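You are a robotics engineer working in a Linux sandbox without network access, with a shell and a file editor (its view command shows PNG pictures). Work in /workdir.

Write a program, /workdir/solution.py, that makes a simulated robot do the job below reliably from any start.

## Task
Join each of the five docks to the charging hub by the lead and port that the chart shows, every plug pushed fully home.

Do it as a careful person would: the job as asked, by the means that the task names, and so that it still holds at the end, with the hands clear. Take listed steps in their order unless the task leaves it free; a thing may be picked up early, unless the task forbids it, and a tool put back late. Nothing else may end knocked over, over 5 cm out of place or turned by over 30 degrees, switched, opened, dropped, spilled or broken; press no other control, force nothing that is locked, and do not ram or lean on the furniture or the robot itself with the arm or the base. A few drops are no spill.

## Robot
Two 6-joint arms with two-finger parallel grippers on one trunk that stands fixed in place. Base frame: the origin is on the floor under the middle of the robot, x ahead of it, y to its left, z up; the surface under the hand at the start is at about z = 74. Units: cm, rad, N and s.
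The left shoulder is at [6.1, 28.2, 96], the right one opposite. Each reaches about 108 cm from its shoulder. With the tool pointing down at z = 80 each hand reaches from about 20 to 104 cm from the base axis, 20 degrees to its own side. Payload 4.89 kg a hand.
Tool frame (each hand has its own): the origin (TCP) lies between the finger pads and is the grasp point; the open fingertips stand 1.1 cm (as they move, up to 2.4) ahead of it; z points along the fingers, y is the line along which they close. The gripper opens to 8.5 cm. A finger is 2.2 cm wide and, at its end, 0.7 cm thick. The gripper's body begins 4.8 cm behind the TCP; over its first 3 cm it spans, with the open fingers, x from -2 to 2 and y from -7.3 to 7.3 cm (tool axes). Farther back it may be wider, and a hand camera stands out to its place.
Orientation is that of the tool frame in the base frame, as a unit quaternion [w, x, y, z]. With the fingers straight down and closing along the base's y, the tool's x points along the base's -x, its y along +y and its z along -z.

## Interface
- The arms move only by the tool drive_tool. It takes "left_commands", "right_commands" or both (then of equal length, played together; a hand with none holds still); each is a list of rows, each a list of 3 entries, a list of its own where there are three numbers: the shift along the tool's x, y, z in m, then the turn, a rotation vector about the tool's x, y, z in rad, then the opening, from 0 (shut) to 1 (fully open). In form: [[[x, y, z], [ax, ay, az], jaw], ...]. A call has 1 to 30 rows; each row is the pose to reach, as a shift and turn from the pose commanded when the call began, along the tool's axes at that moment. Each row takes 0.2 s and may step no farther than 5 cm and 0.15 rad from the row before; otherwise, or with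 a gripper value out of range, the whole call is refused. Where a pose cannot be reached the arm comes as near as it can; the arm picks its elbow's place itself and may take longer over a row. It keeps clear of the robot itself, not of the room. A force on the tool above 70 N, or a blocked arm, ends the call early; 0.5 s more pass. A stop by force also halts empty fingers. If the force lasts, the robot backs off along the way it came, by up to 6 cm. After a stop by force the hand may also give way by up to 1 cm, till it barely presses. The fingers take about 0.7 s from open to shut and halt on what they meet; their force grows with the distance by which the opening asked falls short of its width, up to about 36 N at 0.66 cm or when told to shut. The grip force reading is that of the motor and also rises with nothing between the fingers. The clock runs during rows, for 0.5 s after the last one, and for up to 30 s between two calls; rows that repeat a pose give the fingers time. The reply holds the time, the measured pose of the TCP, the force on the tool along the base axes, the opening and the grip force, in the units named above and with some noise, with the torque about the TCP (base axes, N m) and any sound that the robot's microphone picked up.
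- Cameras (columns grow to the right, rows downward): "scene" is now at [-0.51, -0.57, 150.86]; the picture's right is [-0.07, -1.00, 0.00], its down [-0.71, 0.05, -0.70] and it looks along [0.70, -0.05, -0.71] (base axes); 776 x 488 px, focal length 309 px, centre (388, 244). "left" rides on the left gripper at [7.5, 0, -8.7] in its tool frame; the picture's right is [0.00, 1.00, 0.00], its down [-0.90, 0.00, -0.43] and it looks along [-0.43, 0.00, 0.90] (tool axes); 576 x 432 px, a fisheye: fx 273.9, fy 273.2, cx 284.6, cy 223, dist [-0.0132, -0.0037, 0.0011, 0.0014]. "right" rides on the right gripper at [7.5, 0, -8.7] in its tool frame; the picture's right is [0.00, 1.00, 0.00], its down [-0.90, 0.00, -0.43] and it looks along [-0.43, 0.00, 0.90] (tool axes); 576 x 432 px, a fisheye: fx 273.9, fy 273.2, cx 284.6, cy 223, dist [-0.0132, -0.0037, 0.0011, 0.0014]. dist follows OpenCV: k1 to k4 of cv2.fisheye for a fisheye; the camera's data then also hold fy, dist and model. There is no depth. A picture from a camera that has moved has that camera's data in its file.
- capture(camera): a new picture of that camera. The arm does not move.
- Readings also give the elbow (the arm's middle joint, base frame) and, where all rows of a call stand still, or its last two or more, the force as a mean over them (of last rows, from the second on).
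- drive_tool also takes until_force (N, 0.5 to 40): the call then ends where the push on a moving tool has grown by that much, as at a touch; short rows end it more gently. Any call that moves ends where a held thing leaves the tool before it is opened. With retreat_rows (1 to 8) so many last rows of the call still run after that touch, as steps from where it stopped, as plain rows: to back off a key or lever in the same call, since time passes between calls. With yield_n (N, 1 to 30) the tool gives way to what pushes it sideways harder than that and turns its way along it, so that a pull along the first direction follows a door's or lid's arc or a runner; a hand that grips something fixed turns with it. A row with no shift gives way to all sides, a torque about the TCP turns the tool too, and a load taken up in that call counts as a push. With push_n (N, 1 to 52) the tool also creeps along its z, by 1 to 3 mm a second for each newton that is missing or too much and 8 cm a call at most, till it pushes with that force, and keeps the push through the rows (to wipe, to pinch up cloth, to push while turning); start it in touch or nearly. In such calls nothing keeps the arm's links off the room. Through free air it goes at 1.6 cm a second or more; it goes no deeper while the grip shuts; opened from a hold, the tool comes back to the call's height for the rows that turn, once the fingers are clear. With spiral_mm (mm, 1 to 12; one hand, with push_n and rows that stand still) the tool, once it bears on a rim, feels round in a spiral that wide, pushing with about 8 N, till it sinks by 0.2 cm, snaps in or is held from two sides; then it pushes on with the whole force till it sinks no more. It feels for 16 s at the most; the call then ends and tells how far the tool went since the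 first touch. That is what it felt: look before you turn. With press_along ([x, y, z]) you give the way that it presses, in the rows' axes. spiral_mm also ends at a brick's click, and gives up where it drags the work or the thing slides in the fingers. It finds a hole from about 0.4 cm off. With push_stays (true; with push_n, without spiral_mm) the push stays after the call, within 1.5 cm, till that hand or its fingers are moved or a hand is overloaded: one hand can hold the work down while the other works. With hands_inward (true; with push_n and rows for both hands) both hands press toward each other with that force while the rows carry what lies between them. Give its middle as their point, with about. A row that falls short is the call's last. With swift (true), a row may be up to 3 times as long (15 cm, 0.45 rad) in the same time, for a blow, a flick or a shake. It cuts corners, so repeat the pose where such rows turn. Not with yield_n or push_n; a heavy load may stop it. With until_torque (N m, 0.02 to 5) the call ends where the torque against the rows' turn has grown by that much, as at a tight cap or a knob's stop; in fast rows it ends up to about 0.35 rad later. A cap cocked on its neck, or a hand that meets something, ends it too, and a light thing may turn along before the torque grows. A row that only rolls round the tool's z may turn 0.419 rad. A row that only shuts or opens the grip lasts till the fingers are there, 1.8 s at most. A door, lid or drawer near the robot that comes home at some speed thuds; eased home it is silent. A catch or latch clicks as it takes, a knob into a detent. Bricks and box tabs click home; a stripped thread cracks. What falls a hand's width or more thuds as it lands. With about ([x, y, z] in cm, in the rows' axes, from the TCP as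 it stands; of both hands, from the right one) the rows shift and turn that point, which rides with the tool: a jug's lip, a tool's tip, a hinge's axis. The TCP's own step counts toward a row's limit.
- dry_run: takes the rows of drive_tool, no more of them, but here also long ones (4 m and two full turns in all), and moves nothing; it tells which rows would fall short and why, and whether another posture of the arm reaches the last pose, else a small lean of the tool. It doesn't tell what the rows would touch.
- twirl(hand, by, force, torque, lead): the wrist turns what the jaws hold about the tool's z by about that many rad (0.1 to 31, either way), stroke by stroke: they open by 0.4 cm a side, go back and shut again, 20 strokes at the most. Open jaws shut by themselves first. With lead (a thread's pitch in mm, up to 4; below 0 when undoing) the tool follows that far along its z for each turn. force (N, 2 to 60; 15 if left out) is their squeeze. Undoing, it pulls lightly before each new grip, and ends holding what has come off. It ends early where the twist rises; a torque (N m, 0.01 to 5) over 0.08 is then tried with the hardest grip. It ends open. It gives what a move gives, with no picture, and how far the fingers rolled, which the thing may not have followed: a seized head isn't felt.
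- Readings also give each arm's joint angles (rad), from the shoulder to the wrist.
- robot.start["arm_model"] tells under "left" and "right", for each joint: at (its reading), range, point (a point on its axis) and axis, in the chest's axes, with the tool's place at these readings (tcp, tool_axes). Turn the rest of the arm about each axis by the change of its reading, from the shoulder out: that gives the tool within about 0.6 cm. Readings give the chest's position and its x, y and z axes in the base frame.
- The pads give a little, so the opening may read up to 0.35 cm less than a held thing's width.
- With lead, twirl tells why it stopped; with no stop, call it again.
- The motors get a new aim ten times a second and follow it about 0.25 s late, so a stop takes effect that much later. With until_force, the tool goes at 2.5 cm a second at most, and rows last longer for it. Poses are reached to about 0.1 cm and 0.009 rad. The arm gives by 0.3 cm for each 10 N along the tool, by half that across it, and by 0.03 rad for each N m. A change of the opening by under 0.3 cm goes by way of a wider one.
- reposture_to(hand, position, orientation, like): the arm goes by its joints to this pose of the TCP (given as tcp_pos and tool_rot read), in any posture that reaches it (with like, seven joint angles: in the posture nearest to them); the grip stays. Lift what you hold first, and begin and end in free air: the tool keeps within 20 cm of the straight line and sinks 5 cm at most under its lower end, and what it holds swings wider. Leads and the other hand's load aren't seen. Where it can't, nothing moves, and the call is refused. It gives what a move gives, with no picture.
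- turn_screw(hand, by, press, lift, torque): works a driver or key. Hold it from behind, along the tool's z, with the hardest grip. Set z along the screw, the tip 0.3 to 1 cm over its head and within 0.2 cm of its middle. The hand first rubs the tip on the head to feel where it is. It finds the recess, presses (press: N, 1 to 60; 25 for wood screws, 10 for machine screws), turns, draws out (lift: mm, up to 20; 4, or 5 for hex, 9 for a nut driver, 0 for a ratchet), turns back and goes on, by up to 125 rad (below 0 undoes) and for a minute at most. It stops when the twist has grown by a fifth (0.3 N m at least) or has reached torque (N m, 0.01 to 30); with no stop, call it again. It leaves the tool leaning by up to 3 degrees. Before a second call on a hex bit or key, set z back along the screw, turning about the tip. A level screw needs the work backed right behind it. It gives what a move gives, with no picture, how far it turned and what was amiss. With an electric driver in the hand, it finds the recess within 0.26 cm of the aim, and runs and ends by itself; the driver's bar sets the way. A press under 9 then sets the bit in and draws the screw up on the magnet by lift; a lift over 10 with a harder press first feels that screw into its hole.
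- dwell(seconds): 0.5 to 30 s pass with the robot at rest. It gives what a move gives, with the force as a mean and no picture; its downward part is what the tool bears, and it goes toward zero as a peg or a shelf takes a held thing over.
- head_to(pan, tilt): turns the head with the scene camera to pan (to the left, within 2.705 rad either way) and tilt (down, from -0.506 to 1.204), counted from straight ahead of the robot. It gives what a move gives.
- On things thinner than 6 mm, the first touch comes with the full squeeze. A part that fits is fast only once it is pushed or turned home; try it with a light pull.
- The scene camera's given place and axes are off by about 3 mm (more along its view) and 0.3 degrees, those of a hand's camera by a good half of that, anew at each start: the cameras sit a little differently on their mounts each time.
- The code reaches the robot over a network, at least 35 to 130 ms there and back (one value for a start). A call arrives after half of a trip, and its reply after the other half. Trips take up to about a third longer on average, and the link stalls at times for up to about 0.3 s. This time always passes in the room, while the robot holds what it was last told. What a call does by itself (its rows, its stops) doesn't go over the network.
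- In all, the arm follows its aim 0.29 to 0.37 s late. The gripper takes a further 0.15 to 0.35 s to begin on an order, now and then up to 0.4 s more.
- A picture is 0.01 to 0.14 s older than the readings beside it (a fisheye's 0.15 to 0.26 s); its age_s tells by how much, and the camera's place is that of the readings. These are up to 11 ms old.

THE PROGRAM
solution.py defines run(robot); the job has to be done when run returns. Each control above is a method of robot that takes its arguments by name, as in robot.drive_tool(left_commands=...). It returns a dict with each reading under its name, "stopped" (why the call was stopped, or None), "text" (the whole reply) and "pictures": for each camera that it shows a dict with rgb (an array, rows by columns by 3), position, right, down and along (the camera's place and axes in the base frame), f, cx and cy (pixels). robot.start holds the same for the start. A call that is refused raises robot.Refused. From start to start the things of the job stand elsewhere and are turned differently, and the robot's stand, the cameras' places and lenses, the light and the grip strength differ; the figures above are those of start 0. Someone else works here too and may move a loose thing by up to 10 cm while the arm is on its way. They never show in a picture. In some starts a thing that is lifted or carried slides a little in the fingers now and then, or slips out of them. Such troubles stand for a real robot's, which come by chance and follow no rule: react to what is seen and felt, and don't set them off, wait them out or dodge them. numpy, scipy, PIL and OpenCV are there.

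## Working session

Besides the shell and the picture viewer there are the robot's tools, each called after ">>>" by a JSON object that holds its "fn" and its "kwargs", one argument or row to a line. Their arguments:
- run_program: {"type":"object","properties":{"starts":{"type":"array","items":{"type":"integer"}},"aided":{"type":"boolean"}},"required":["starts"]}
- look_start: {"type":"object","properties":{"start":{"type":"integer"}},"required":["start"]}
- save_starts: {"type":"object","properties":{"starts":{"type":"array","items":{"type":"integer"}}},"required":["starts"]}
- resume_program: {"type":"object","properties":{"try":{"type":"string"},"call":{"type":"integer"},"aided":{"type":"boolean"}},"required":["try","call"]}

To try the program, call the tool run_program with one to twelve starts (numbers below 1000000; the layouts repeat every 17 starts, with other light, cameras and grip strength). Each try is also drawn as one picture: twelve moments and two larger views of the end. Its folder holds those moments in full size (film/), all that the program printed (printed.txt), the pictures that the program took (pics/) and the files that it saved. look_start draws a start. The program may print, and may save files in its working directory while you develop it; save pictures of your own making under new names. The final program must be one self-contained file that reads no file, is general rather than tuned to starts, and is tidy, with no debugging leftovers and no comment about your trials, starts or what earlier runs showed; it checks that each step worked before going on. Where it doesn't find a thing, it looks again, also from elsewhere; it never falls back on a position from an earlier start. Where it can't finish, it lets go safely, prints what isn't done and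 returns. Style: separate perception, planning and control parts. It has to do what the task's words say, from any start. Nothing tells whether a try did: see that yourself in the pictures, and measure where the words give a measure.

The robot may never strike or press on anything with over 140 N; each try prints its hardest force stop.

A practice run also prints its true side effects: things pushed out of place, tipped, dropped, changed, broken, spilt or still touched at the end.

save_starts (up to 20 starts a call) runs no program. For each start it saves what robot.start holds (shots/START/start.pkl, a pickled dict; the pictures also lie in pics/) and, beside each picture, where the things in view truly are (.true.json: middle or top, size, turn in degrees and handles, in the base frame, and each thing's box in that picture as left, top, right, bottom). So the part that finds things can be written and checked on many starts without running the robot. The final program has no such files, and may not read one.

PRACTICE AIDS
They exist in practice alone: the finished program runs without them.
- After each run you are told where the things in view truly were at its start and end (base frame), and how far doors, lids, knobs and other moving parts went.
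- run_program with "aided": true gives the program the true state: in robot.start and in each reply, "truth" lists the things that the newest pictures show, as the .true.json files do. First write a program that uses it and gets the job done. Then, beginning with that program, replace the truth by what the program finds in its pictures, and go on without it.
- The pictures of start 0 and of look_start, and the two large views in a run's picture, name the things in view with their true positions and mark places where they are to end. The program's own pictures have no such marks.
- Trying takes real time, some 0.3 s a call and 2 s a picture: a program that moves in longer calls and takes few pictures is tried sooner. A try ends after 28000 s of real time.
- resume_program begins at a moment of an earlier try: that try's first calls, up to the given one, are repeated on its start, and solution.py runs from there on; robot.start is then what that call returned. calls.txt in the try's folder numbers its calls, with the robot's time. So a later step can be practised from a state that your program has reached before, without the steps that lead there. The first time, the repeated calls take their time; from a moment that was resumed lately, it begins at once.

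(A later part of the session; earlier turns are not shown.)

View /workdir/v/a.png

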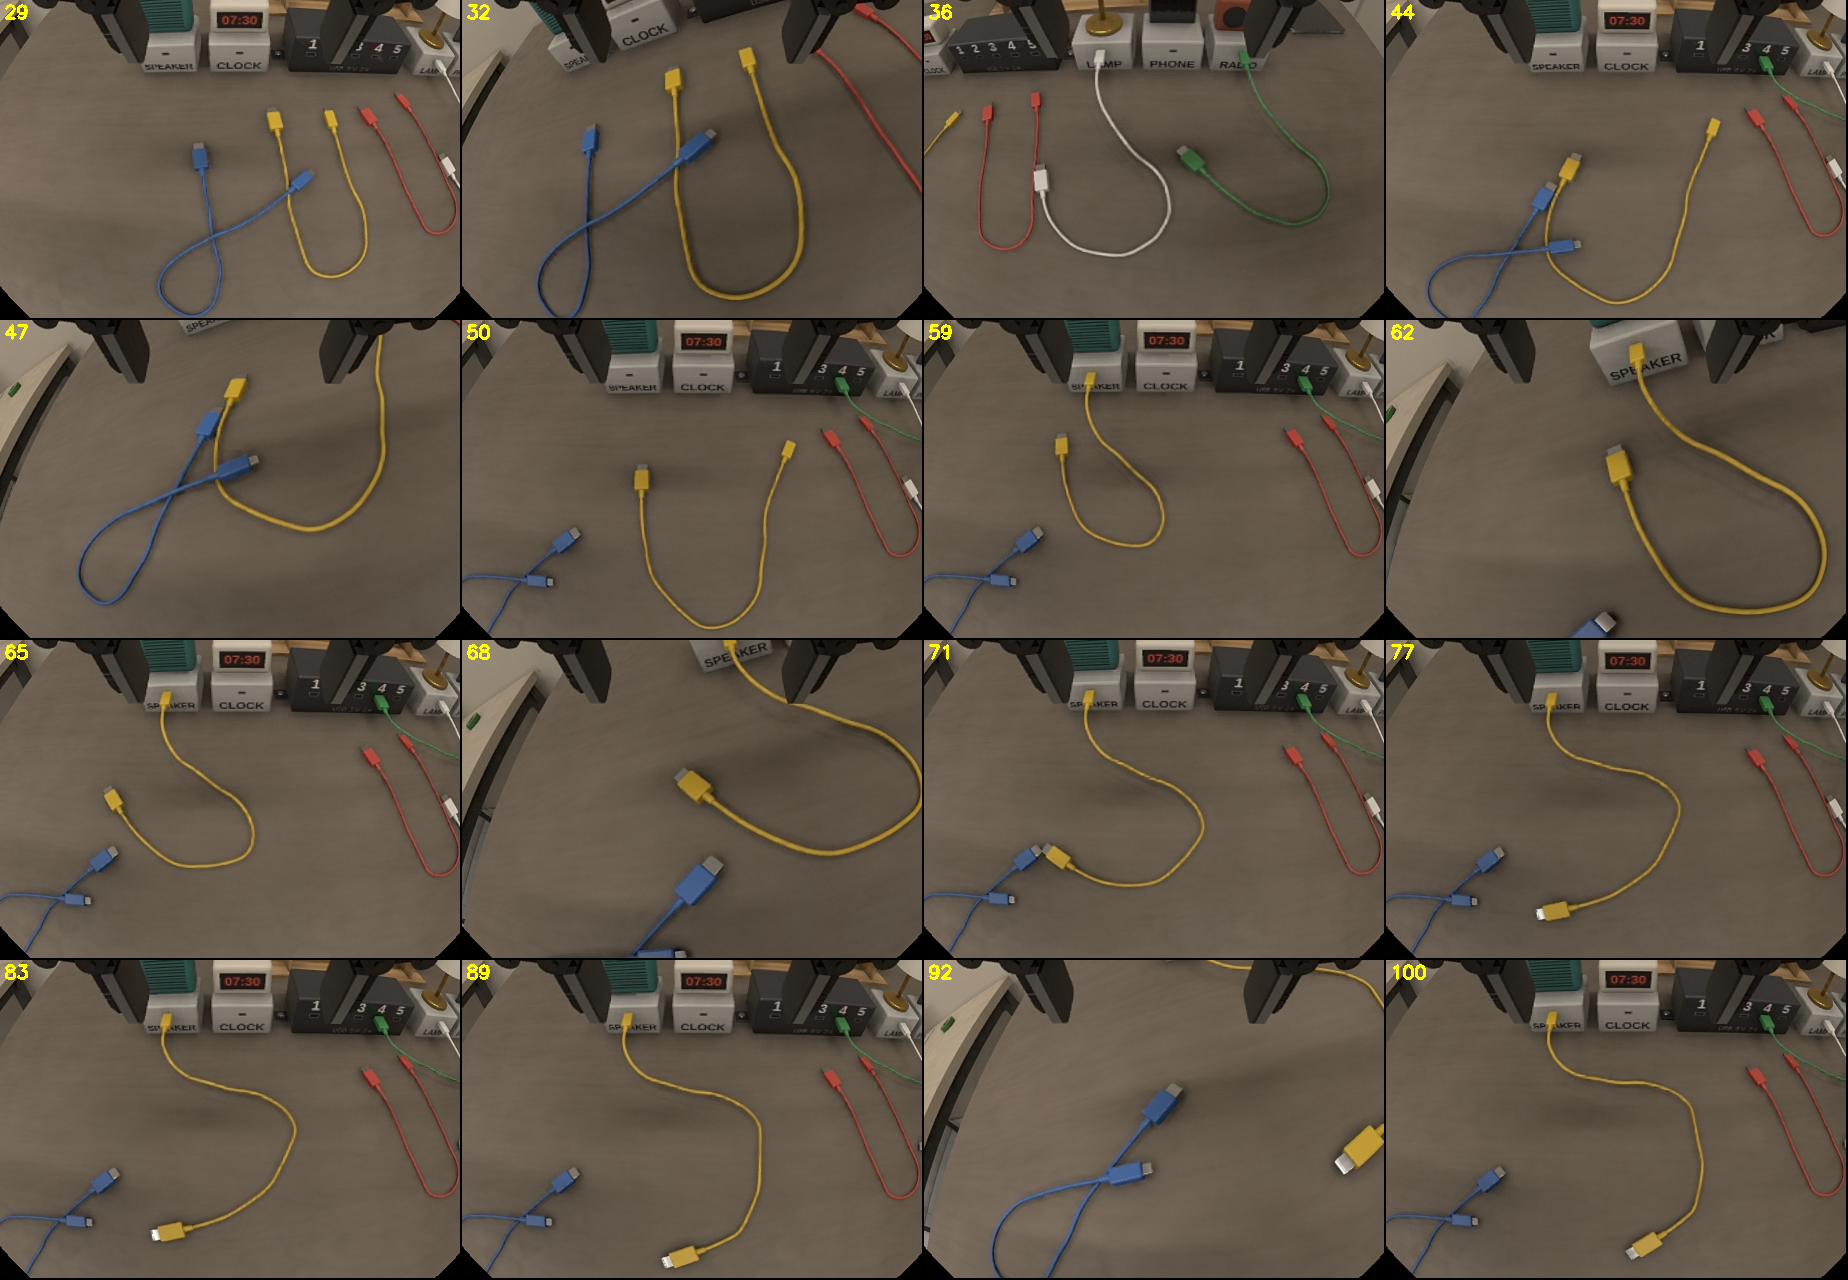

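```bash
cd /workdir && wc -l src/*.py zz_debug.py dev.py && cat src/a_geom.py src/d_leads.py
```

```text
  195 src/a_geom.py
  176 src/b_station.py
  119 src/c_chart.py
  289 src/d_leads.py
  211 src/e_plan.py
   90 src/f_control.py
  310 src/g_job.py
   91 zz_debug.py
   24 dev.py
 1505 total
"""Joins five docks to a charging hub by the leads and ports that a chart shows.

Lengths are in cm, angles in rad and forces in N, in the robot's base frame.
The parts: geometry, perception, planning, control, and the job that uses them.
"""
import itertools
from dataclasses import dataclass, field

import cv2
import numpy as np
from scipy import ndimage
from scipy.optimize import least_squares, linear_sum_assignment
from scipy.spatial import cKDTree
from scipy.spatial.transform import Rotation

# ---------------------------------------------------------------------------
# Dimensions and geometry
# ---------------------------------------------------------------------------

UP = np.array([0.0, 0.0, 1.0])
SIDES = {"left": 1.0, "right": -1.0}
COLOURS = ("blue", "yellow", "white", "green", "red")
TABLE_Z = 74.0
PORT_HEIGHT = 4.0
BODY_LENGTH = 2.6
SLEEVE_LENGTH = 0.9
CABLE_RADIUS = 0.2
CABLE_LENGTH = 40.0
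FINGER_REACH = 2.4
FINGER_WIDTH = 2.2
FINGER_THICKNESS = 0.7
FULL_OPENING = 8.5
MOUNT_SPREAD = np.array([0.15, 0.15, 0.25, 0.003, 0.003, 0.003])


@dataclass(frozen=True)
class Kind:
    """The shape of a plug: its moulded body and the metal shell ahead of it."""
    name: str
    width: float
    height: float
    shell_width: float
    shell_height: float
    shell_length: float


WIDE = Kind("wide", 1.7, 0.9, 1.2, 0.45, 0.9)
SMALL = Kind("small", 1.4, 0.8, 0.85, 0.3, 0.7)
KINDS = (WIDE, SMALL)


def turn(axis, angle):
    return Rotation.from_euler(axis, angle).as_matrix()


def heading(yaw):
    return np.array([np.cos(yaw), np.sin(yaw), 0.0])


def bearing(vector):
    return np.arctan2(vector[1], vector[0])


def unit(vector):
    return vector / max(np.linalg.norm(vector), 1e-9)


def wrap(angle):
    return (angle + np.pi) % (2 * np.pi) - np.pi


def tool_axes(yaw, lean, roll=0.0):
    """Tool axes for fingers that point down, leant forward toward the heading yaw."""
    return turn("z", yaw) @ turn("x", roll) @ turn("y", -lean) @ np.diag([-1.0, 1.0, -1.0])


@dataclass
class Pose:
    """A pose of the tool: its TCP and the angles that tool_axes takes."""
    tcp: np.ndarray
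    yaw: float = 0.0
    lean: float = 0.0
    roll: float = 0.0

    @classmethod
    def of(cls, tcp, tool):
        yaw, roll, pitch = Rotation.from_matrix(tool @ tool_axes(0.0, 0.0)).as_euler("ZXY")
        return cls(np.array(tcp, float), yaw, -pitch, roll)

    @classmethod
    def aiming(cls, target, local, yaw, lean, roll=0.0):
        """The pose with these angles in which the tool's point local lies at target."""
        return cls(target - tool_axes(yaw, lean, roll) @ local, yaw, lean, roll)

    @property
    def angles(self):
        return np.array([self.yaw, self.lean, self.roll])

    @property
    def tool(self):
        return tool_axes(*self.angles)

    def place(self, local):
        return self.tcp + np.asarray(local) @ self.tool.T

    def shifted(self, shift):
        return Pose(self.tcp + shift, *self.angles)

    def at_height(self, z):
        return self.shifted((z - self.tcp[2]) * UP)

    def toward(self, other, share):
        return Pose(self.tcp + share * (other.tcp - self.tcp), *(self.angles + share * (other.angles - self.angles)))


def box_corners(low, high):
    return np.array(list(itertools.product(*zip(low, high))), float)


class View:
    """A picture from a hand's fisheye camera, with that camera's place and axes."""

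    LENS_RADIUS = 1.07

    def __init__(self, picture, side, pose, opening, mount):
        self.rgb = np.asarray(picture["rgb"], np.float32)
        self.side, self.pose, self.opening = side, pose, opening
        self.focal = np.array([picture["f"], picture["fy"]], float)
        self.middle = np.array([picture["cx"], picture["cy"]], float)
        self.dist = np.asarray(picture["dist"], float)
        u, _, vt = np.linalg.svd(np.array([picture[k] for k in ("right", "down", "along")], float))
        self.given = np.asarray(picture["position"], float), u @ vt
        self.remount(mount)
        self.clear = self._clear_pixels()

    def _clear_pixels(self):
        """Marks the pixels that lie inside the lens's circle and are not hidden by the hand."""
        gap, tip = self.opening / 2, FINGER_REACH - 1.2 * (self.opening / FULL_OPENING) ** 3
        pad = box_corners([-1.2, gap - 0.1, tip - 4.5], [1.2, gap + 1.4, tip + 0.1])
        links = box_corners([-2.0, max(gap - 1.0, 0.0), -7.8], [1.3, gap + 3.2, tip - 3.5])
        palm = box_corners([-2.0, -4.0, -7.8], [1.4, 4.0, -4.8])
        hidden = np.zeros(self.rgb.shape[:2], np.uint8)
        for part in (pad, pad * [1, -1, 1], links, links * [1, -1, 1], palm):
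            cv2.fillConvexPoly(hidden, cv2.convexHull(self.project(self.pose.place(part)).astype(np.int32)), 1)
        inside = np.linalg.norm((self.pixels() - self.middle) / self.focal, axis=-1) < self.LENS_RADIUS
        return ndimage.binary_erosion(inside & (hidden == 0), iterations=3)

    def remount(self, mount):
        """Corrects the given camera pose by a shift and a turn in the camera's own axes."""
        position, axes = self.given
        self.position = position + mount[:3] @ axes
        self.axes = Rotation.from_rotvec(mount[3:]).as_matrix() @ axes
        return self

    def _stretch(self, angle):
        return 1 + angle ** 2 * np.polyval(self.dist[::-1], angle ** 2)

    def project(self, points):
        local = (np.asarray(points, float) - self.position) @ self.axes.T
        radius = np.maximum(np.hypot(local[..., 0], local[..., 1]), 1e-9)
        angle = np.minimum(np.arctan2(radius, local[..., 2]), 1.6)
        scale = angle * self._stretch(angle) / radius
        return self.middle + self.focal * local[..., :2] * scale[..., None]

    def rays(self, pixels):
        flat = (np.asarray(pixels, float) - self.middle) / self.focal
        radius = np.maximum(np.linalg.norm(flat, axis=-1, keepdims=True), 1e-9)
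        angle = radius
        for _ in range(4):
            angle = radius / self._stretch(angle)
        return np.concatenate([flat * np.sin(angle) / radius, np.cos(angle)], axis=-1) @ self.axes

    def on_level(self, pixels, z):
        """Where the rays of these pixels meet the level plane at z, and how far away that is."""
        rays = self.rays(pixels)
        distance = (z - self.position[2]) / np.minimum(rays[..., 2], -0.05)
        return self.position + rays * distance[..., None], distance

    def pixels(self):
        return np.indices(self.rgb.shape[:2])[::-1].transpose(1, 2, 0).astype(float)

    def sees(self, pixels):
        limits = np.array(self.clear.shape[::-1]) - 1
        pixels = np.clip(np.round(pixels), 0, limits).astype(int)
        return self.clear[pixels[..., 1], pixels[..., 0]]

    def sample(self, points):
        """The picture's colours at a grid of points in the room, and which of them are seen."""
        pixels = self.project(points).astype(np.float32)
        return cv2.remap(self.rgb, pixels[..., 0], pixels[..., 1], cv2.INTER_LINEAR), self.sees(pixels)


def grid(origin, across, down, columns, rows):
    """Points origin + c * across + r * down, as an array of rows by columns by 3."""
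    return origin + np.multiply.outer(rows, down)[:, None] + np.multiply.outer(columns, across)[None]


# ---------------------------------------------------------------------------
# Perception: the leads and their plugs
# ---------------------------------------------------------------------------

UNSEEN = 9.0


class LeadPicture:
    """A view of the table in front of the hub, split up by the colours of the leads."""

    def __init__(self, view, front):
        self.view = view
        pixels = view.pixels()
        points, self.distance = view.on_level(pixels, TABLE_Z + 0.45)
        before = front.before(points)
        self.table = view.sees(pixels) & (before > 0.6) & (before < 50) & (np.abs(front.along(points)) < 62)
        rgb = cv2.GaussianBlur(view.rgb, (0, 0), 0.6)
        ground = np.median(rgb[self.table], axis=0) if self.table.any() else rgb.mean(axis=(0, 1))
        relative = rgb / ground
        self.brightness = relative.min(axis=2)
        coarse = np.where(self.table, self.brightness, 1.0)[::6, ::6]
        shade = cv2.resize(ndimage.percentile_filter(coarse, 40, 13), self.table.shape[::-1])
        self.shares = colour_shares(relative)
        tinted = np.clip(3 * sum(self.shares.values()), 0, 1)
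        self.shares["white"] = ramp(self.brightness / shade, 1.2, 1.7) * (1 - tinted)
        self.masks = np.stack([self.shares[colour] > np.interp(self.distance, [20, 45], [0.45, 0.15])
                               for colour in COLOURS], axis=-1)
        self.telling = np.stack([self.table | (colour != "white") for colour in COLOURS], axis=-1)

    def thick_spots(self, colour):
        """Points on the table where this colour is too thick to be a cable, thickest first."""
        mask = ((self.shares[colour] > 0.5) & self.table).astype(np.uint8)
        radius = cv2.distanceTransform(mask, cv2.DIST_L2, 5) * self.distance / self.view.focal[0]
        labels, count = ndimage.label((radius > 0.36) & (self.distance < 55))
        spots = []
        for label, window in enumerate(ndimage.find_objects(labels), 1):
            part = radius[window] * (labels[window] == label)
            row, column = ndimage.center_of_mass(part > 0.75 * part.max())
            pixel = np.array([column + window[1].start, row + window[0].start])
            if part.max() < 1.6:
                spots.append((part.max(), self.view.on_level(pixel, TABLE_Z + 0.45)[0]))
        return [point for _, point in sorted(spots, key=lambda spot: -spot[0])]


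@dataclass
class Plug:
    """A plug's pose: the middle of its body, its heading, and how it is pitched and rolled."""
    colour: str
    kind: Kind
    centre: np.ndarray
    yaw: float
    pitch: float = 0.0
    roll: float = 0.0
    misfit: float = 1.0

    @property
    def axes(self):
        return Rotation.from_euler("ZYX", [self.yaw, self.pitch, self.roll]).as_matrix()

    @property
    def key(self):
        return self.colour, self.kind

    @property
    def breadth(self):
        return self.kind.width * abs(np.cos(self.roll)) + self.kind.height * abs(np.sin(self.roll))

    @property
    def on_edge(self):
        return abs(self.roll) > 0.7

    def place(self, local):
        return self.centre + np.asarray(local) @ self.axes.T


def plug_parts(kind):
    """Corner points of a plug's convex parts in its own axes: body, sleeve, cable and shell."""
    half = np.array([BODY_LENGTH, kind.width, kind.height]) / 2
    insets = 0.12 * (1 - np.eye(3))
    body = np.vstack([box_corners(inset - half, half - inset) for inset in insets])

    def rod(*rings):
        angles = np.arange(8) * np.pi / 4
        return np.array([[x, r * np.cos(a), r * np.sin(a)] for x, r in rings for a in angles])

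    end = -half[0] - SLEEVE_LENGTH
    shell = np.array([kind.shell_length, kind.shell_width / 2, kind.shell_height / 2])
    return (body, rod((-half[0] + 0.2, 0.34), (end, 0.27)),
            rod((end + 0.2, CABLE_RADIUS), (end - 1.0, CABLE_RADIUS)),
            box_corners([half[0] - 0.2, -shell[1], -shell[2]], shell + [half[0], 0, 0]))


PLUG_PARTS = {kind: plug_parts(kind) for kind in KINDS}


def cover(corners, pixels):
    """How much of each pixel the convex hull of the projected corners covers."""
    hull = cv2.convexHull(corners.astype(np.float32), returnPoints=False)[:, 0]
    hull = corners[hull]
    edges = np.roll(hull, -1, axis=0) - hull
    normals = edges[:, ::-1] * [1, -1] / np.maximum(np.linalg.norm(edges, axis=1, keepdims=True), 1e-9)
    outside = (pixels @ normals.T - (hull * normals).sum(axis=1)).max(axis=1)
    return 0.5 - 0.5 * np.tanh(outside)


class Outline:
    """Compares a plug's outline with its colour in some pictures, near a given point."""

    def __init__(self, pictures, colour, near):
        self.patches = []
        for picture in pictures:
            view, share = picture.view, picture.shares[colour]
            scale = view.focal[0] / np.linalg.norm(near - view.position)
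            radius = int(3.4 * scale)
            offsets = np.arange(-radius, radius + 1, max(1, round(radius / 32)))
            offsets = np.stack(np.meshgrid(offsets, offsets), axis=-1).reshape(-1, 2)
            pixels = np.round(view.project(near)).astype(int) + offsets[np.hypot(*offsets.T) < radius]
            pixels = pixels[view.sees(pixels)]
            at = pixels[:, 1], pixels[:, 0]
            disc = cv2.getStructuringElement(cv2.MORPH_ELLIPSE, (2 * round(0.33 * scale) + 1,) * 2)
            thick = cv2.dilate(cv2.morphologyEx(share, cv2.MORPH_OPEN, disc), np.ones((5, 5), np.uint8))
            others = np.max([picture.shares[other][at] for other in COLOURS if other != colour], axis=0)
            known = (1 - others) * picture.telling[at][:, COLOURS.index(colour)]
            known *= 1 - 0.6 * ramp(share[at] - thick[at], 0.1, 0.5)
            self.patches.append((view, pixels.astype(float), share[at], known))

    def _layers(self, plug):
        parts = [plug.place(part) for part in PLUG_PARTS[plug.kind]]
        for view, pixels, share, known in self.patches:
            body, sleeve, cable, shell = (cover(view.project(part), pixels) for part in parts)
            drawn = np.maximum(body, np.maximum(sleeve, cable))
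            if plug.colour == "white":
                drawn = np.maximum(drawn, np.minimum(shell, share))
            yield drawn, share, known

    def residuals(self, plug):
        return np.concatenate([(drawn - share) * known for drawn, share, known in self._layers(plug)])

    def misfit(self, plug):
        """The squared mismatch as a share of the plug's area in the pictures."""
        area = sum((drawn * known).sum() for drawn, _, known in self._layers(plug))
        return (self.residuals(plug) ** 2).sum() / max(area, 1.0) if area > 20 else UNSEEN

    def fit(self, build, start, priors=None, rounds=12):
        """The plug build(values) that fits best; priors(values) adds residuals."""
        def residuals(values):
            extra = priors(values) if priors else []
            return np.concatenate([self.residuals(build(values)), extra])

        def jacobian(values):
            base = residuals(values)
            return np.stack([(residuals(values + step) - base) / 0.01
                             for step in 0.01 * np.eye(len(values))], axis=1)

        result = least_squares(residuals, np.asarray(start, float), jacobian, x_scale="jac",
                               max_nfev=rounds, xtol=1e-4, ftol=1e-3, method="lm")
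        plug = build(result.x)
        plug.yaw = wrap(plug.yaw)
        plug.misfit = self.misfit(plug)
        return plug


def resting_height(kind, roll):
    return TABLE_Z + (kind.height * abs(np.cos(roll)) + kind.width * abs(np.sin(roll))) / 2


def fit_lying_plug(pictures, colour, near, kinds):
    """For each kind, the plug that best explains a thick spot if it rests on the table, flat or on edge."""
    outline = Outline(pictures, colour, near)

    def lying(kind, roll):
        return lambda v: Plug(colour, kind, np.array([v[0], v[1], resting_height(kind, roll)]), v[2], 0.0, roll)

    flat = lying(kinds[-1], 0.0)
    yaws = sorted(np.arange(16) * np.pi / 8, key=lambda yaw: outline.misfit(flat([*near[:2], yaw])))
    starts = [yaws[0], yaws[0] + np.pi] + [y for y in yaws[1:4] if abs(np.sin(y - yaws[0])) > 0.6][:1]
    rough = min((outline.fit(flat, [*near[:2], yaw], rounds=8) for yaw in starts), key=lambda plug: plug.misfit)
    return {kind: min((outline.fit(lying(kind, roll), [*rough.centre[:2], rough.yaw]) for roll in (0.0, np.pi / 2)),
                      key=lambda plug: plug.misfit + 0.02 * plug.roll) for kind in kinds}


def plug_candidates(pictures, colour, kinds, taken):
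    """Fits for all spots of this colour that look like a plug and are none of the taken points, best first."""
    spots = [(np.linalg.norm(spot - picture.view.position), spot, picture)
             for picture in pictures for spot in picture.thick_spots(colour)]
    candidates, tried = [], []
    for _, spot, picture in sorted(spots, key=lambda entry: entry[0]):
        line = unit(spot - picture.view.position)
        if any(np.linalg.norm(np.cross(point - spot, line)) < 2.0 for point in taken + tried):
            continue
        fits = fit_lying_plug([picture], colour, spot, kinds)
        best = min(fits.values(), key=lambda plug: plug.misfit)
        if best.misfit < 0.45:
            candidates.append((best.misfit, fits))
            tried.append(best.centre)
    return [fits for _, fits in sorted(candidates, key=lambda entry: entry[0])]


def loose_plugs(pictures, colour, kinds, taken):
    """The plugs of a lead, of these kinds, that lie on the table."""
    found = plug_candidates(pictures, colour, kinds, taken)[:len(kinds)]
    if len(found) == 2:
        wider, narrower = sorted(found, key=lambda fits: fits[WIDE].misfit - fits[SMALL].misfit)
        return [wider[WIDE], narrower[SMALL]]
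    return [min(fits.values(), key=lambda plug: plug.misfit) for fits in found]


def refine_plug(pictures, plug):
    """The plug's pose from close pictures of it, given that it may lie a little raised at one end or side."""
    def build(values):
        x, y, yaw, pitch, roll = values
        z = resting_height(plug.kind, roll) + BODY_LENGTH / 2 * (np.hypot(pitch, 0.03) - 0.03)
        return Plug(plug.colour, plug.kind, np.array([x, y, z]), yaw, pitch, roll)

    start = np.array([*plug.centre[:2], plug.yaw, 0.0, plug.roll])
    weights = np.array([0.0, 0.0, 0.0, 12.0, 12.0])
    return Outline(pictures, plug.colour, plug.centre).fit(build, start, lambda values: (values - start) * weights)


def seat_gap(view, front, port, colour):
    """The gap between a plug's body and its port, or None if no such plug is seen in the port."""
    kind = port.kind
    across, out = np.arange(-1.5, 1.51, 0.05), np.arange(-0.35, 2.0, 0.05)
    top = grid(port.point + kind.height / 2 * UP, front.rightward, -front.inward, across, out)
    rgb, seen = view.sample(top)
    if not seen.all():
        return None
    values = np.log(rgb + 10)
    values -= values.mean(axis=(0, 1))
    best = (0.0, 0.0)
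    for gap, shift in itertools.product(np.arange(-0.2, 1.2, 0.05), np.arange(-0.2, 0.21, 0.05)):
        body = np.outer(out > gap, np.abs(across - shift) < kind.width / 2 + 0.05)
        explained = (values[body].mean(axis=0) ** 2).sum() * body.sum() / (1 - body.mean()) / (values ** 2).sum()
        best = max(best, (explained, gap))
    middle = rgb[np.outer(out > 1.2, np.abs(across) < 0.4)].mean(axis=0)
    beside = rgb[np.outer(out > 0.0, np.abs(across) > 1.2)].mean(axis=0)
    shares = colour_shares(2 * middle / middle.max() / (beside / beside.max()))
    shares["white"] = 0.3 * (middle.sum() > beside.sum())
    return best[1] if best[0] > 0.45 and max(shares, key=shares.get) == colour else None


class Clutter:
    """The points over a part of the table at which some pictures agree that there is a lead."""

    def __init__(self, pictures, front, middle, half_size, step):
        spans = [middle[axis] + np.arange(-half_size[axis], half_size[axis], step) for axis in (0, 1)]
        points = np.stack(np.meshgrid(*spans, TABLE_Z + np.arange(CABLE_RADIUS, 5.2, step)), axis=-1).reshape(-1, 3)
        points = points[front.before(points) > 0.3]
        possible = np.ones((len(points), len(COLOURS)), bool)
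        witnesses = np.zeros(possible.shape, np.int8)
        for picture in pictures:
            pixels = picture.view.project(points)
            seen = picture.view.sees(pixels) & (np.linalg.norm(points - picture.view.position, axis=1) < 50)
            column, row = np.round(pixels * seen[:, None]).astype(int).T
            telling = picture.telling[row, column] & seen[:, None]
            possible &= picture.masks[row, column] | ~telling
            witnesses += telling
            keep = possible.any(axis=1)
            points, possible, witnesses = points[keep], possible[keep], witnesses[keep]
        needed = np.where(points[:, 2:] < TABLE_Z + CABLE_RADIUS + step / 2, 1, 2)
        index, colour = np.nonzero(possible & (witnesses >= needed))
        self.points, self.colours = points[index], np.array(COLOURS)[colour]

    def apart_from(self, plug, course=()):
        """The points that belong neither to this plug nor to the given course of its cable."""
        x, y, z = ((self.points - plug.centre) @ turn("z", plug.yaw)).T
        own = (x > -2.9) & (x < 2.4) & (np.abs(y) < plug.breadth / 2 + 0.35) & (z < 1.9 + abs(plug.roll))
        if len(course):
            own |= (cKDTree(np.array(course)[:, :2]).query(self.points[:, :2])[0] < 0.6) & (z < 1.0)
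        return self.points[~(own & (self.colours == plug.colour))]

    def course(self, plug, step=0.5, length=18.0):
        """Points along a plug's cable from its sleeve on, as far as it is seen to lie on the table."""
        points = self.points[(self.colours == plug.colour) & (self.points[:, 2] < TABLE_Z + 1.3)]
        here, way = plug.place([-BODY_LENGTH / 2 - SLEEVE_LENGTH, 0.0, 0.0]), -heading(plug.yaw)
        course, unseen = [], 0
        while len(course) * step < length and unseen < 5:
            here = here + step * way
            near = points[np.linalg.norm(points[:, :2] - here[:2], axis=1) < 0.55]
            unseen = 0 if len(near) > 1 else unseen + 1
            if not unseen:
                aside = np.cross(UP, way)
                offset = (near.mean(axis=0) - here) @ aside
                here, way = here + offset * aside, unit(way + 0.7 * offset / step * aside)
                here[2] = near[:, 2].mean()
            course.append(here)
        return course[:len(course) - unseen]
```

```bash
cd /workdir && cat src/e_plan.py src/f_control.py
```

```text
# ---------------------------------------------------------------------------
# Planning
# ---------------------------------------------------------------------------

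GRIP_LEAN = 0.3
HOVER = 7.0
CARRY_HEIGHT = 6.2
PUSH_HOME = 22.0

HAND_OUTLINE = np.vstack([box_corners([-1.1, -2.4, 0.0], [1.1, 2.4, 2.4]),
                          box_corners([-1.8, -5.0, -7.8], [1.8, 5.0, -3.0]),
                          box_corners([-3.8, -3.8, -16.0], [3.8, 3.8, -8.5]),
                          box_corners([-5.0, -5.0, -30.0], [5.0, 5.0, -16.0]),
                          box_corners([4.0, -2.5, -13.0], [10.0, 2.5, -7.0])])


def clear_of_front(pose, front, margin=0.3):
    return front.before(pose.place(HAND_OUTLINE)).min() > margin


def park_pose(side):
    return Pose(np.array([45.0, 43.0 * SIDES[side], 100.0]), 0.0, 0.15)


def overview_pose(side, rise=0.0):
    return Pose(np.array([56.0 - rise, 20.0 * SIDES[side], 93.0 + rise]), 0.0, 0.75)


def close_up_pose(front, hub, side, outward, yaw, lean, roll):
    """A pose that looks at the ports so far outward from the hub's middle; mirrored for the right hand."""
    sign = SIDES[side]
    target = front.point(hub - sign * outward, PORT_HEIGHT)
    return Pose.aiming(target, [1.0, 0.0, 12.0], front.yaw + sign * yaw, lean, sign * roll)


def survey_pose(front, hub, side, back=0.0, outward=0.0):
    along = hub + 2.0 - SIDES[side] * (22.0 + outward)
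    return Pose(front.point(along, 22.0, 19.0 + back), front.yaw, 0.25)


def inspection_poses(point, front):
    """Three poses from which a point on the table is seen close by, from different directions."""
    poses = [Pose.aiming(point, [2.2, 0.0, 11.5], front.yaw, lean, roll)
             for lean, roll in ((0.75, 0.0), (0.3, 0.38), (0.3, -0.38))]
    return [pose.shifted(min(0.0, front.before(pose.tcp) - 3.5) * front.inward) for pose in poses]


def seat_check_pose(port, front):
    return Pose.aiming(port.point, [1.2, 0.0, 10.5], front.yaw, 0.4)


@dataclass
class Grasp:
    """Where the tool goes to take something, and how wide the fingers are open on the way down."""
    pose: Pose
    opening: float

    @classmethod
    def at(cls, point, yaw, lean, floor, opening):
        """A grasp with the middle of the fingertips over a point and their lowest corner at floor."""
        pose = Pose.aiming(point, [0.0, 0.0, FINGER_REACH], wrap(yaw), lean)
        drop = FINGER_REACH * np.cos(lean) + FINGER_WIDTH / 2 * abs(np.sin(lean)) + 0.02
        return cls(pose.at_height(floor + drop), opening)

    def hits(self, points, margin=0.15):
        """How many of the points lie where the fingers come down, or between them."""
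        tip, slope = self.pose.place([0.0, 0.0, FINGER_REACH]), np.tan(self.pose.lean)
        x, y, z = ((points - tip) @ turn("z", self.pose.yaw)).T
        rise = np.maximum(z, 0.0)
        return int(((z > slope * np.maximum(x, -FINGER_WIDTH / 2) - margin)
                    & (x < FINGER_WIDTH / 2 + margin) & (x > -FINGER_WIDTH / 2 - margin - slope * rise)
                    & (np.abs(y) < self.opening / 2 + FINGER_THICKNESS + margin + 0.2 * rise)).sum())


def usual_grasp(plug, forward=-0.2, gap=0.55):
    floor = max(TABLE_Z + 0.12, plug.centre[2] - plug.kind.height / 2)
    return Grasp.at(plug.place([forward, 0.0, 0.0]), plug.yaw, GRIP_LEAN - plug.pitch, floor, plug.breadth + 2 * gap)


def feasible(pose, front):
    return abs(pose.yaw) < 2.2 and clear_of_front(pose, front)


def plugging_grasp(plug, clutter, front):
    """A grasp that is firm enough to push the plug home and touches no cable, or None."""
    if plug.on_edge or abs(plug.pitch) > 0.2:
        return None
    points = clutter.apart_from(plug)
    grasps = (usual_grasp(plug, forward, gap) for gap in (0.55, 0.3) for forward in (-0.2, 0.1))
    return next((grasp for grasp in grasps if feasible(grasp.pose, front) and grasp.hits(points) < 2), None)


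def tipping_grasp(plug, clutter, front):
    """A grasp by which a plug that stands on its edge can be tipped over, or None."""
    points = clutter.apart_from(plug)
    for yaw in sorted((plug.yaw, plug.yaw + np.pi), key=lambda yaw: abs(wrap(yaw - front.yaw))):
        grasp = Grasp.at(plug.centre, yaw, 0.1, TABLE_Z + 0.5, 2.4)
        if feasible(grasp.pose, front) and front.before(plug.centre) > 12.0 and grasp.hits(points, 0.6) < 2:
            return grasp
    return None


@dataclass
class Drag:
    """A grasp on a cable, and the pose to which it is drawn so that its plug trails into the open."""
    grasp: Grasp
    goal: Pose
    cost: float


def trailing(plug_point, start, end):
    """Where a plug ends up whose cable is drawn straight from start to end."""
    length = np.linalg.norm(plug_point - start)
    for point in np.linspace(start, end, 16):
        plug_point = point + length * unit(plug_point - point)
    return plug_point


def cable_grasps(plug, course, points, front):
    """The free grasps on a plug's cable, from the plug on, each with the length of cable up to it."""
    for k in range(3, len(course) - 2):
        yaw = bearing(course[k - 2] - course[k + 2])
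        yaw = min((yaw, yaw + np.pi), key=lambda yaw: abs(wrap(yaw - front.yaw)))
        grasp = Grasp.at(course[k], yaw, 0.04, TABLE_Z + 0.02, 1.3)
        if course[k][2] < TABLE_Z + 0.6 and feasible(grasp.pose, front) and grasp.hits(points) < 2:
            yield grasp, 0.5 * (k + 1)


def plan_drag(plug, close, far, front, port, anchor):
    """The best way to draw a plug out by its cable, or None; anchor is the port of its other end, if that is in."""
    course = close.course(plug)
    points = close.apart_from(plug, course)
    around = np.vstack([points, far.apart_from(plug, course), [[0.0, 0.0, 0.0]]])
    lying, hanging = cKDTree(around[:, :2]), cKDTree(around[(around[:, 2] > TABLE_Z + 1.4) | (around[:, 2] == 0), :2])
    drags = []
    for grasp, reach in list(cable_grasps(plug, course, points, front))[:12:3]:
        start = grasp.pose.tcp * [1, 1, 0]
        pull = bearing(start - plug.centre)
        for swing, length in itertools.product(np.arange(-1.5, 1.51, 0.25), np.arange(4.0, 21.0, 2.0)):
            end = start + length * heading(pull + swing)
            centre = trailing(plug.centre * [1, 1, 0], start, end)
            landed = Plug(plug.colour, plug.kind, centre + resting_height(plug.kind, 0.0) * UP, bearing(centre - end))
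            goal = Pose(end + (grasp.pose.tcp[2] + 1.0) * UP, grasp.pose.yaw + wrap(landed.yaw - pull - np.pi), 0.04)
            taut = anchor is not None and np.linalg.norm((end - anchor.point)[:2]) > CABLE_LENGTH - reach - 6.0
            if taut or not feasible(goal, front) or not 6.0 < front.before(end) < 36.0:
                continue
            room = min(lying.query(centre[:2])[0], 4.0)
            way = min(hanging.query(np.linspace(start, end, 20)[:, :2])[0].min(), 2.5)
            cost = (0.3 * length + 0.4 * reach + 1.5 * abs(swing) + 3.0 * abs(wrap(landed.yaw - front.yaw))
                    + 6.0 * (4.0 - room) + 10.0 * (2.5 - way) + 0.6 * max(0.0, 14.0 - front.before(centre))
                    + 0.15 * abs(front.along(centre - port.point))
                    + 15.0 * (not feasible(usual_grasp(landed).pose, front)))
            drags.append(Drag(grasp, goal, cost))
    return min(drags, key=lambda drag: drag.cost, default=None)


@dataclass
class Hold:
    """How a plug sits in the fingers: its middle in the tool's frame, and the lean that makes it level."""
    colour: str
    kind: Kind
    centre: np.ndarray
    lean: float

    @property
    def key(self):
        return self.colour, self.kind

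    @property
    def tip(self):
        forward = tool_axes(0.0, self.lean).T @ heading(0.0)
        return self.centre + (BODY_LENGTH / 2 + self.kind.shell_length) * forward

    def plug(self, pose):
        return Plug(self.colour, self.kind, pose.place(self.centre), pose.yaw, self.lean - pose.lean, pose.roll)

    def facing(self, port, front, before, above=0.0):
        """The pose that holds the plug's tip so far before and above a port's mouth."""
        return Pose.aiming(port.point - before * front.inward + above * UP, self.tip, front.yaw, self.lean)


def expected_course(port, other_end, other_way, front):
    """Roughly how a cable will run from a port to its other end, which it leaves in the direction other_way."""
    start = port.point - (BODY_LENGTH + SLEEVE_LENGTH) * front.inward
    t = np.linspace(0.0, 1.0, 40)[:, None]
    for bulge in np.arange(2.0, 30.0):
        course = ((1 - t) ** 2 * ((1 - t) * start + 3 * t * (start - bulge * front.inward))
                  + t ** 2 * (t * other_end + 3 * (1 - t) * (other_end + bulge * other_way)))
        if np.linalg.norm(np.diff(course, axis=0), axis=1).sum() > CABLE_LENGTH:
            break
    return course


def harm(plug, plugs, wiring, front):
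    """How badly plugging this plug in now would bury the other loose plugs or drag its lead's other end about."""
    port, total = wiring[plug.key], 0.0
    partner = next((other for other in plugs if other.colour == plug.colour and other is not plug), None)
    if partner is None:
        other_port = next(p for key, p in wiring.items() if key[0] == plug.colour and p is not port)
        end, way = other_port.point - (BODY_LENGTH + SLEEVE_LENGTH) * front.inward, -front.inward
    else:
        end, way = partner.place([-BODY_LENGTH / 2 - SLEEVE_LENGTH, 0.0, 0.0]), -heading(partner.yaw)
        total += 0.3 + 0.03 * abs(front.along(port.point - plug.centre))
    course = expected_course(port, end, way, front)
    for other in plugs:
        if other is not plug:
            stretch = course[:24] if other is partner else course
            total += ramp(-np.linalg.norm((stretch - other.centre)[:, :2], axis=1).min(), -6.0, -2.5)
    return total + 0.02 * front.before(plug.centre)


# ---------------------------------------------------------------------------
# Control: the hands
# ---------------------------------------------------------------------------

class Setback(Exception):
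    """A step did not work out."""


class Hand:
    """One arm with its gripper and camera. Every move starts from the measured pose."""

    def __init__(self, robot, side):
        self.robot, self.side = robot, side
        self.jaw = 1.0
        self.mount = np.zeros(6)
        self.sounds = []
        self.note(robot.start)

    def note(self, reply):
        def reading(name):
            return reply.get(f"{self.side}_{name}")

        tool = Rotation.from_quat(np.roll(reading("tool_rot"), -1)).as_matrix()
        self.pose = Pose.of(reading("tcp_pos"), tool)
        self.force = np.array(reading("force") if reading("mean force") is None else reading("mean force"), float)
        self.opening = reading("gripper_width")
        self.stopped = reply.get("stopped")
        self.sounds += [line for line in reply.get("text", "").splitlines() if line.startswith("heard")]

    def heard(self, sound, since=0):
        return any(sound in line for line in self.sounds[since:])

    def row(self, pose):
        tool = self.pose.tool
        shift = tool.T @ (pose.tcp - self.pose.tcp) / 100
        return [shift.tolist(), Rotation.from_matrix(tool.T @ pose.tool).as_rotvec().tolist(), self.jaw]

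    def row_count(self, pose, step):
        by_shift = np.linalg.norm(pose.tcp - self.pose.tcp) / step
        by_turn = np.abs(pose.angles - self.pose.angles).sum() / 0.14
        return int(np.clip(np.ceil(max(by_shift, by_turn)), 1, 26))

    def rows(self, pose, count, rest):
        rows = [self.row(self.pose.toward(pose, k / count)) for k in range(1, count + 1)]
        return rows + rows[-1:] * rest

    def drive(self, rows, **options):
        self.note(self.robot.drive_tool(**{f"{self.side}_commands": rows}, **options))
        return not self.stopped

    def reaches(self, pose):
        text = self.robot.dry_run(**{f"{self.side}_commands": [self.row(pose)]})["text"]
        return "fall short" not in text

    def move(self, pose, step=4.0, rest=0, **options):
        """Goes straight to a pose; tells whether it got there without a stop."""
        return self.drive(self.rows(pose, self.row_count(pose, step), rest), **options)

    def shift(self, shift, step=4.0, rest=0, **options):
        return self.move(self.pose.shifted(shift), step, rest, **options)

    def settle(self, pose, tolerance, tries=4, **options):
        """Goes to a pose nearby and corrects the small error that friction leaves; tells if nothing stopped it."""
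        for _ in range(tries):
            if np.abs(pose.tcp - self.pose.tcp).max() < tolerance \
                    and np.abs(pose.angles - self.pose.angles).max() < 0.015:
                break
            if not self.move(pose, step=0.5, rest=1, **options):
                return False
        return True

    def grip(self, opening, rest=2):
        self.jaw = float(np.clip(opening / FULL_OPENING, 0.0, 1.0))
        self.drive(self.rows(self.pose, 1, rest))

    def look(self):
        picture = self.robot.capture(camera=self.side)["pictures"][self.side]
        return View(picture, self.side, self.pose, self.opening, self.mount)


def move_together(robot, moves):
    """Takes each hand in the list of (hand, pose) straight to its pose, and lets it come to rest."""
    count = max(hand.row_count(pose, 4.0) for hand, pose in moves)
    reply = robot.drive_tool(**{f"{hand.side}_commands": hand.rows(pose, count, 4) for hand, pose in moves})
    for hand, _ in moves:
        hand.note(reply)
    if reply["stopped"]:
        raise Setback(f"a move was stopped: {reply['stopped']}")
```

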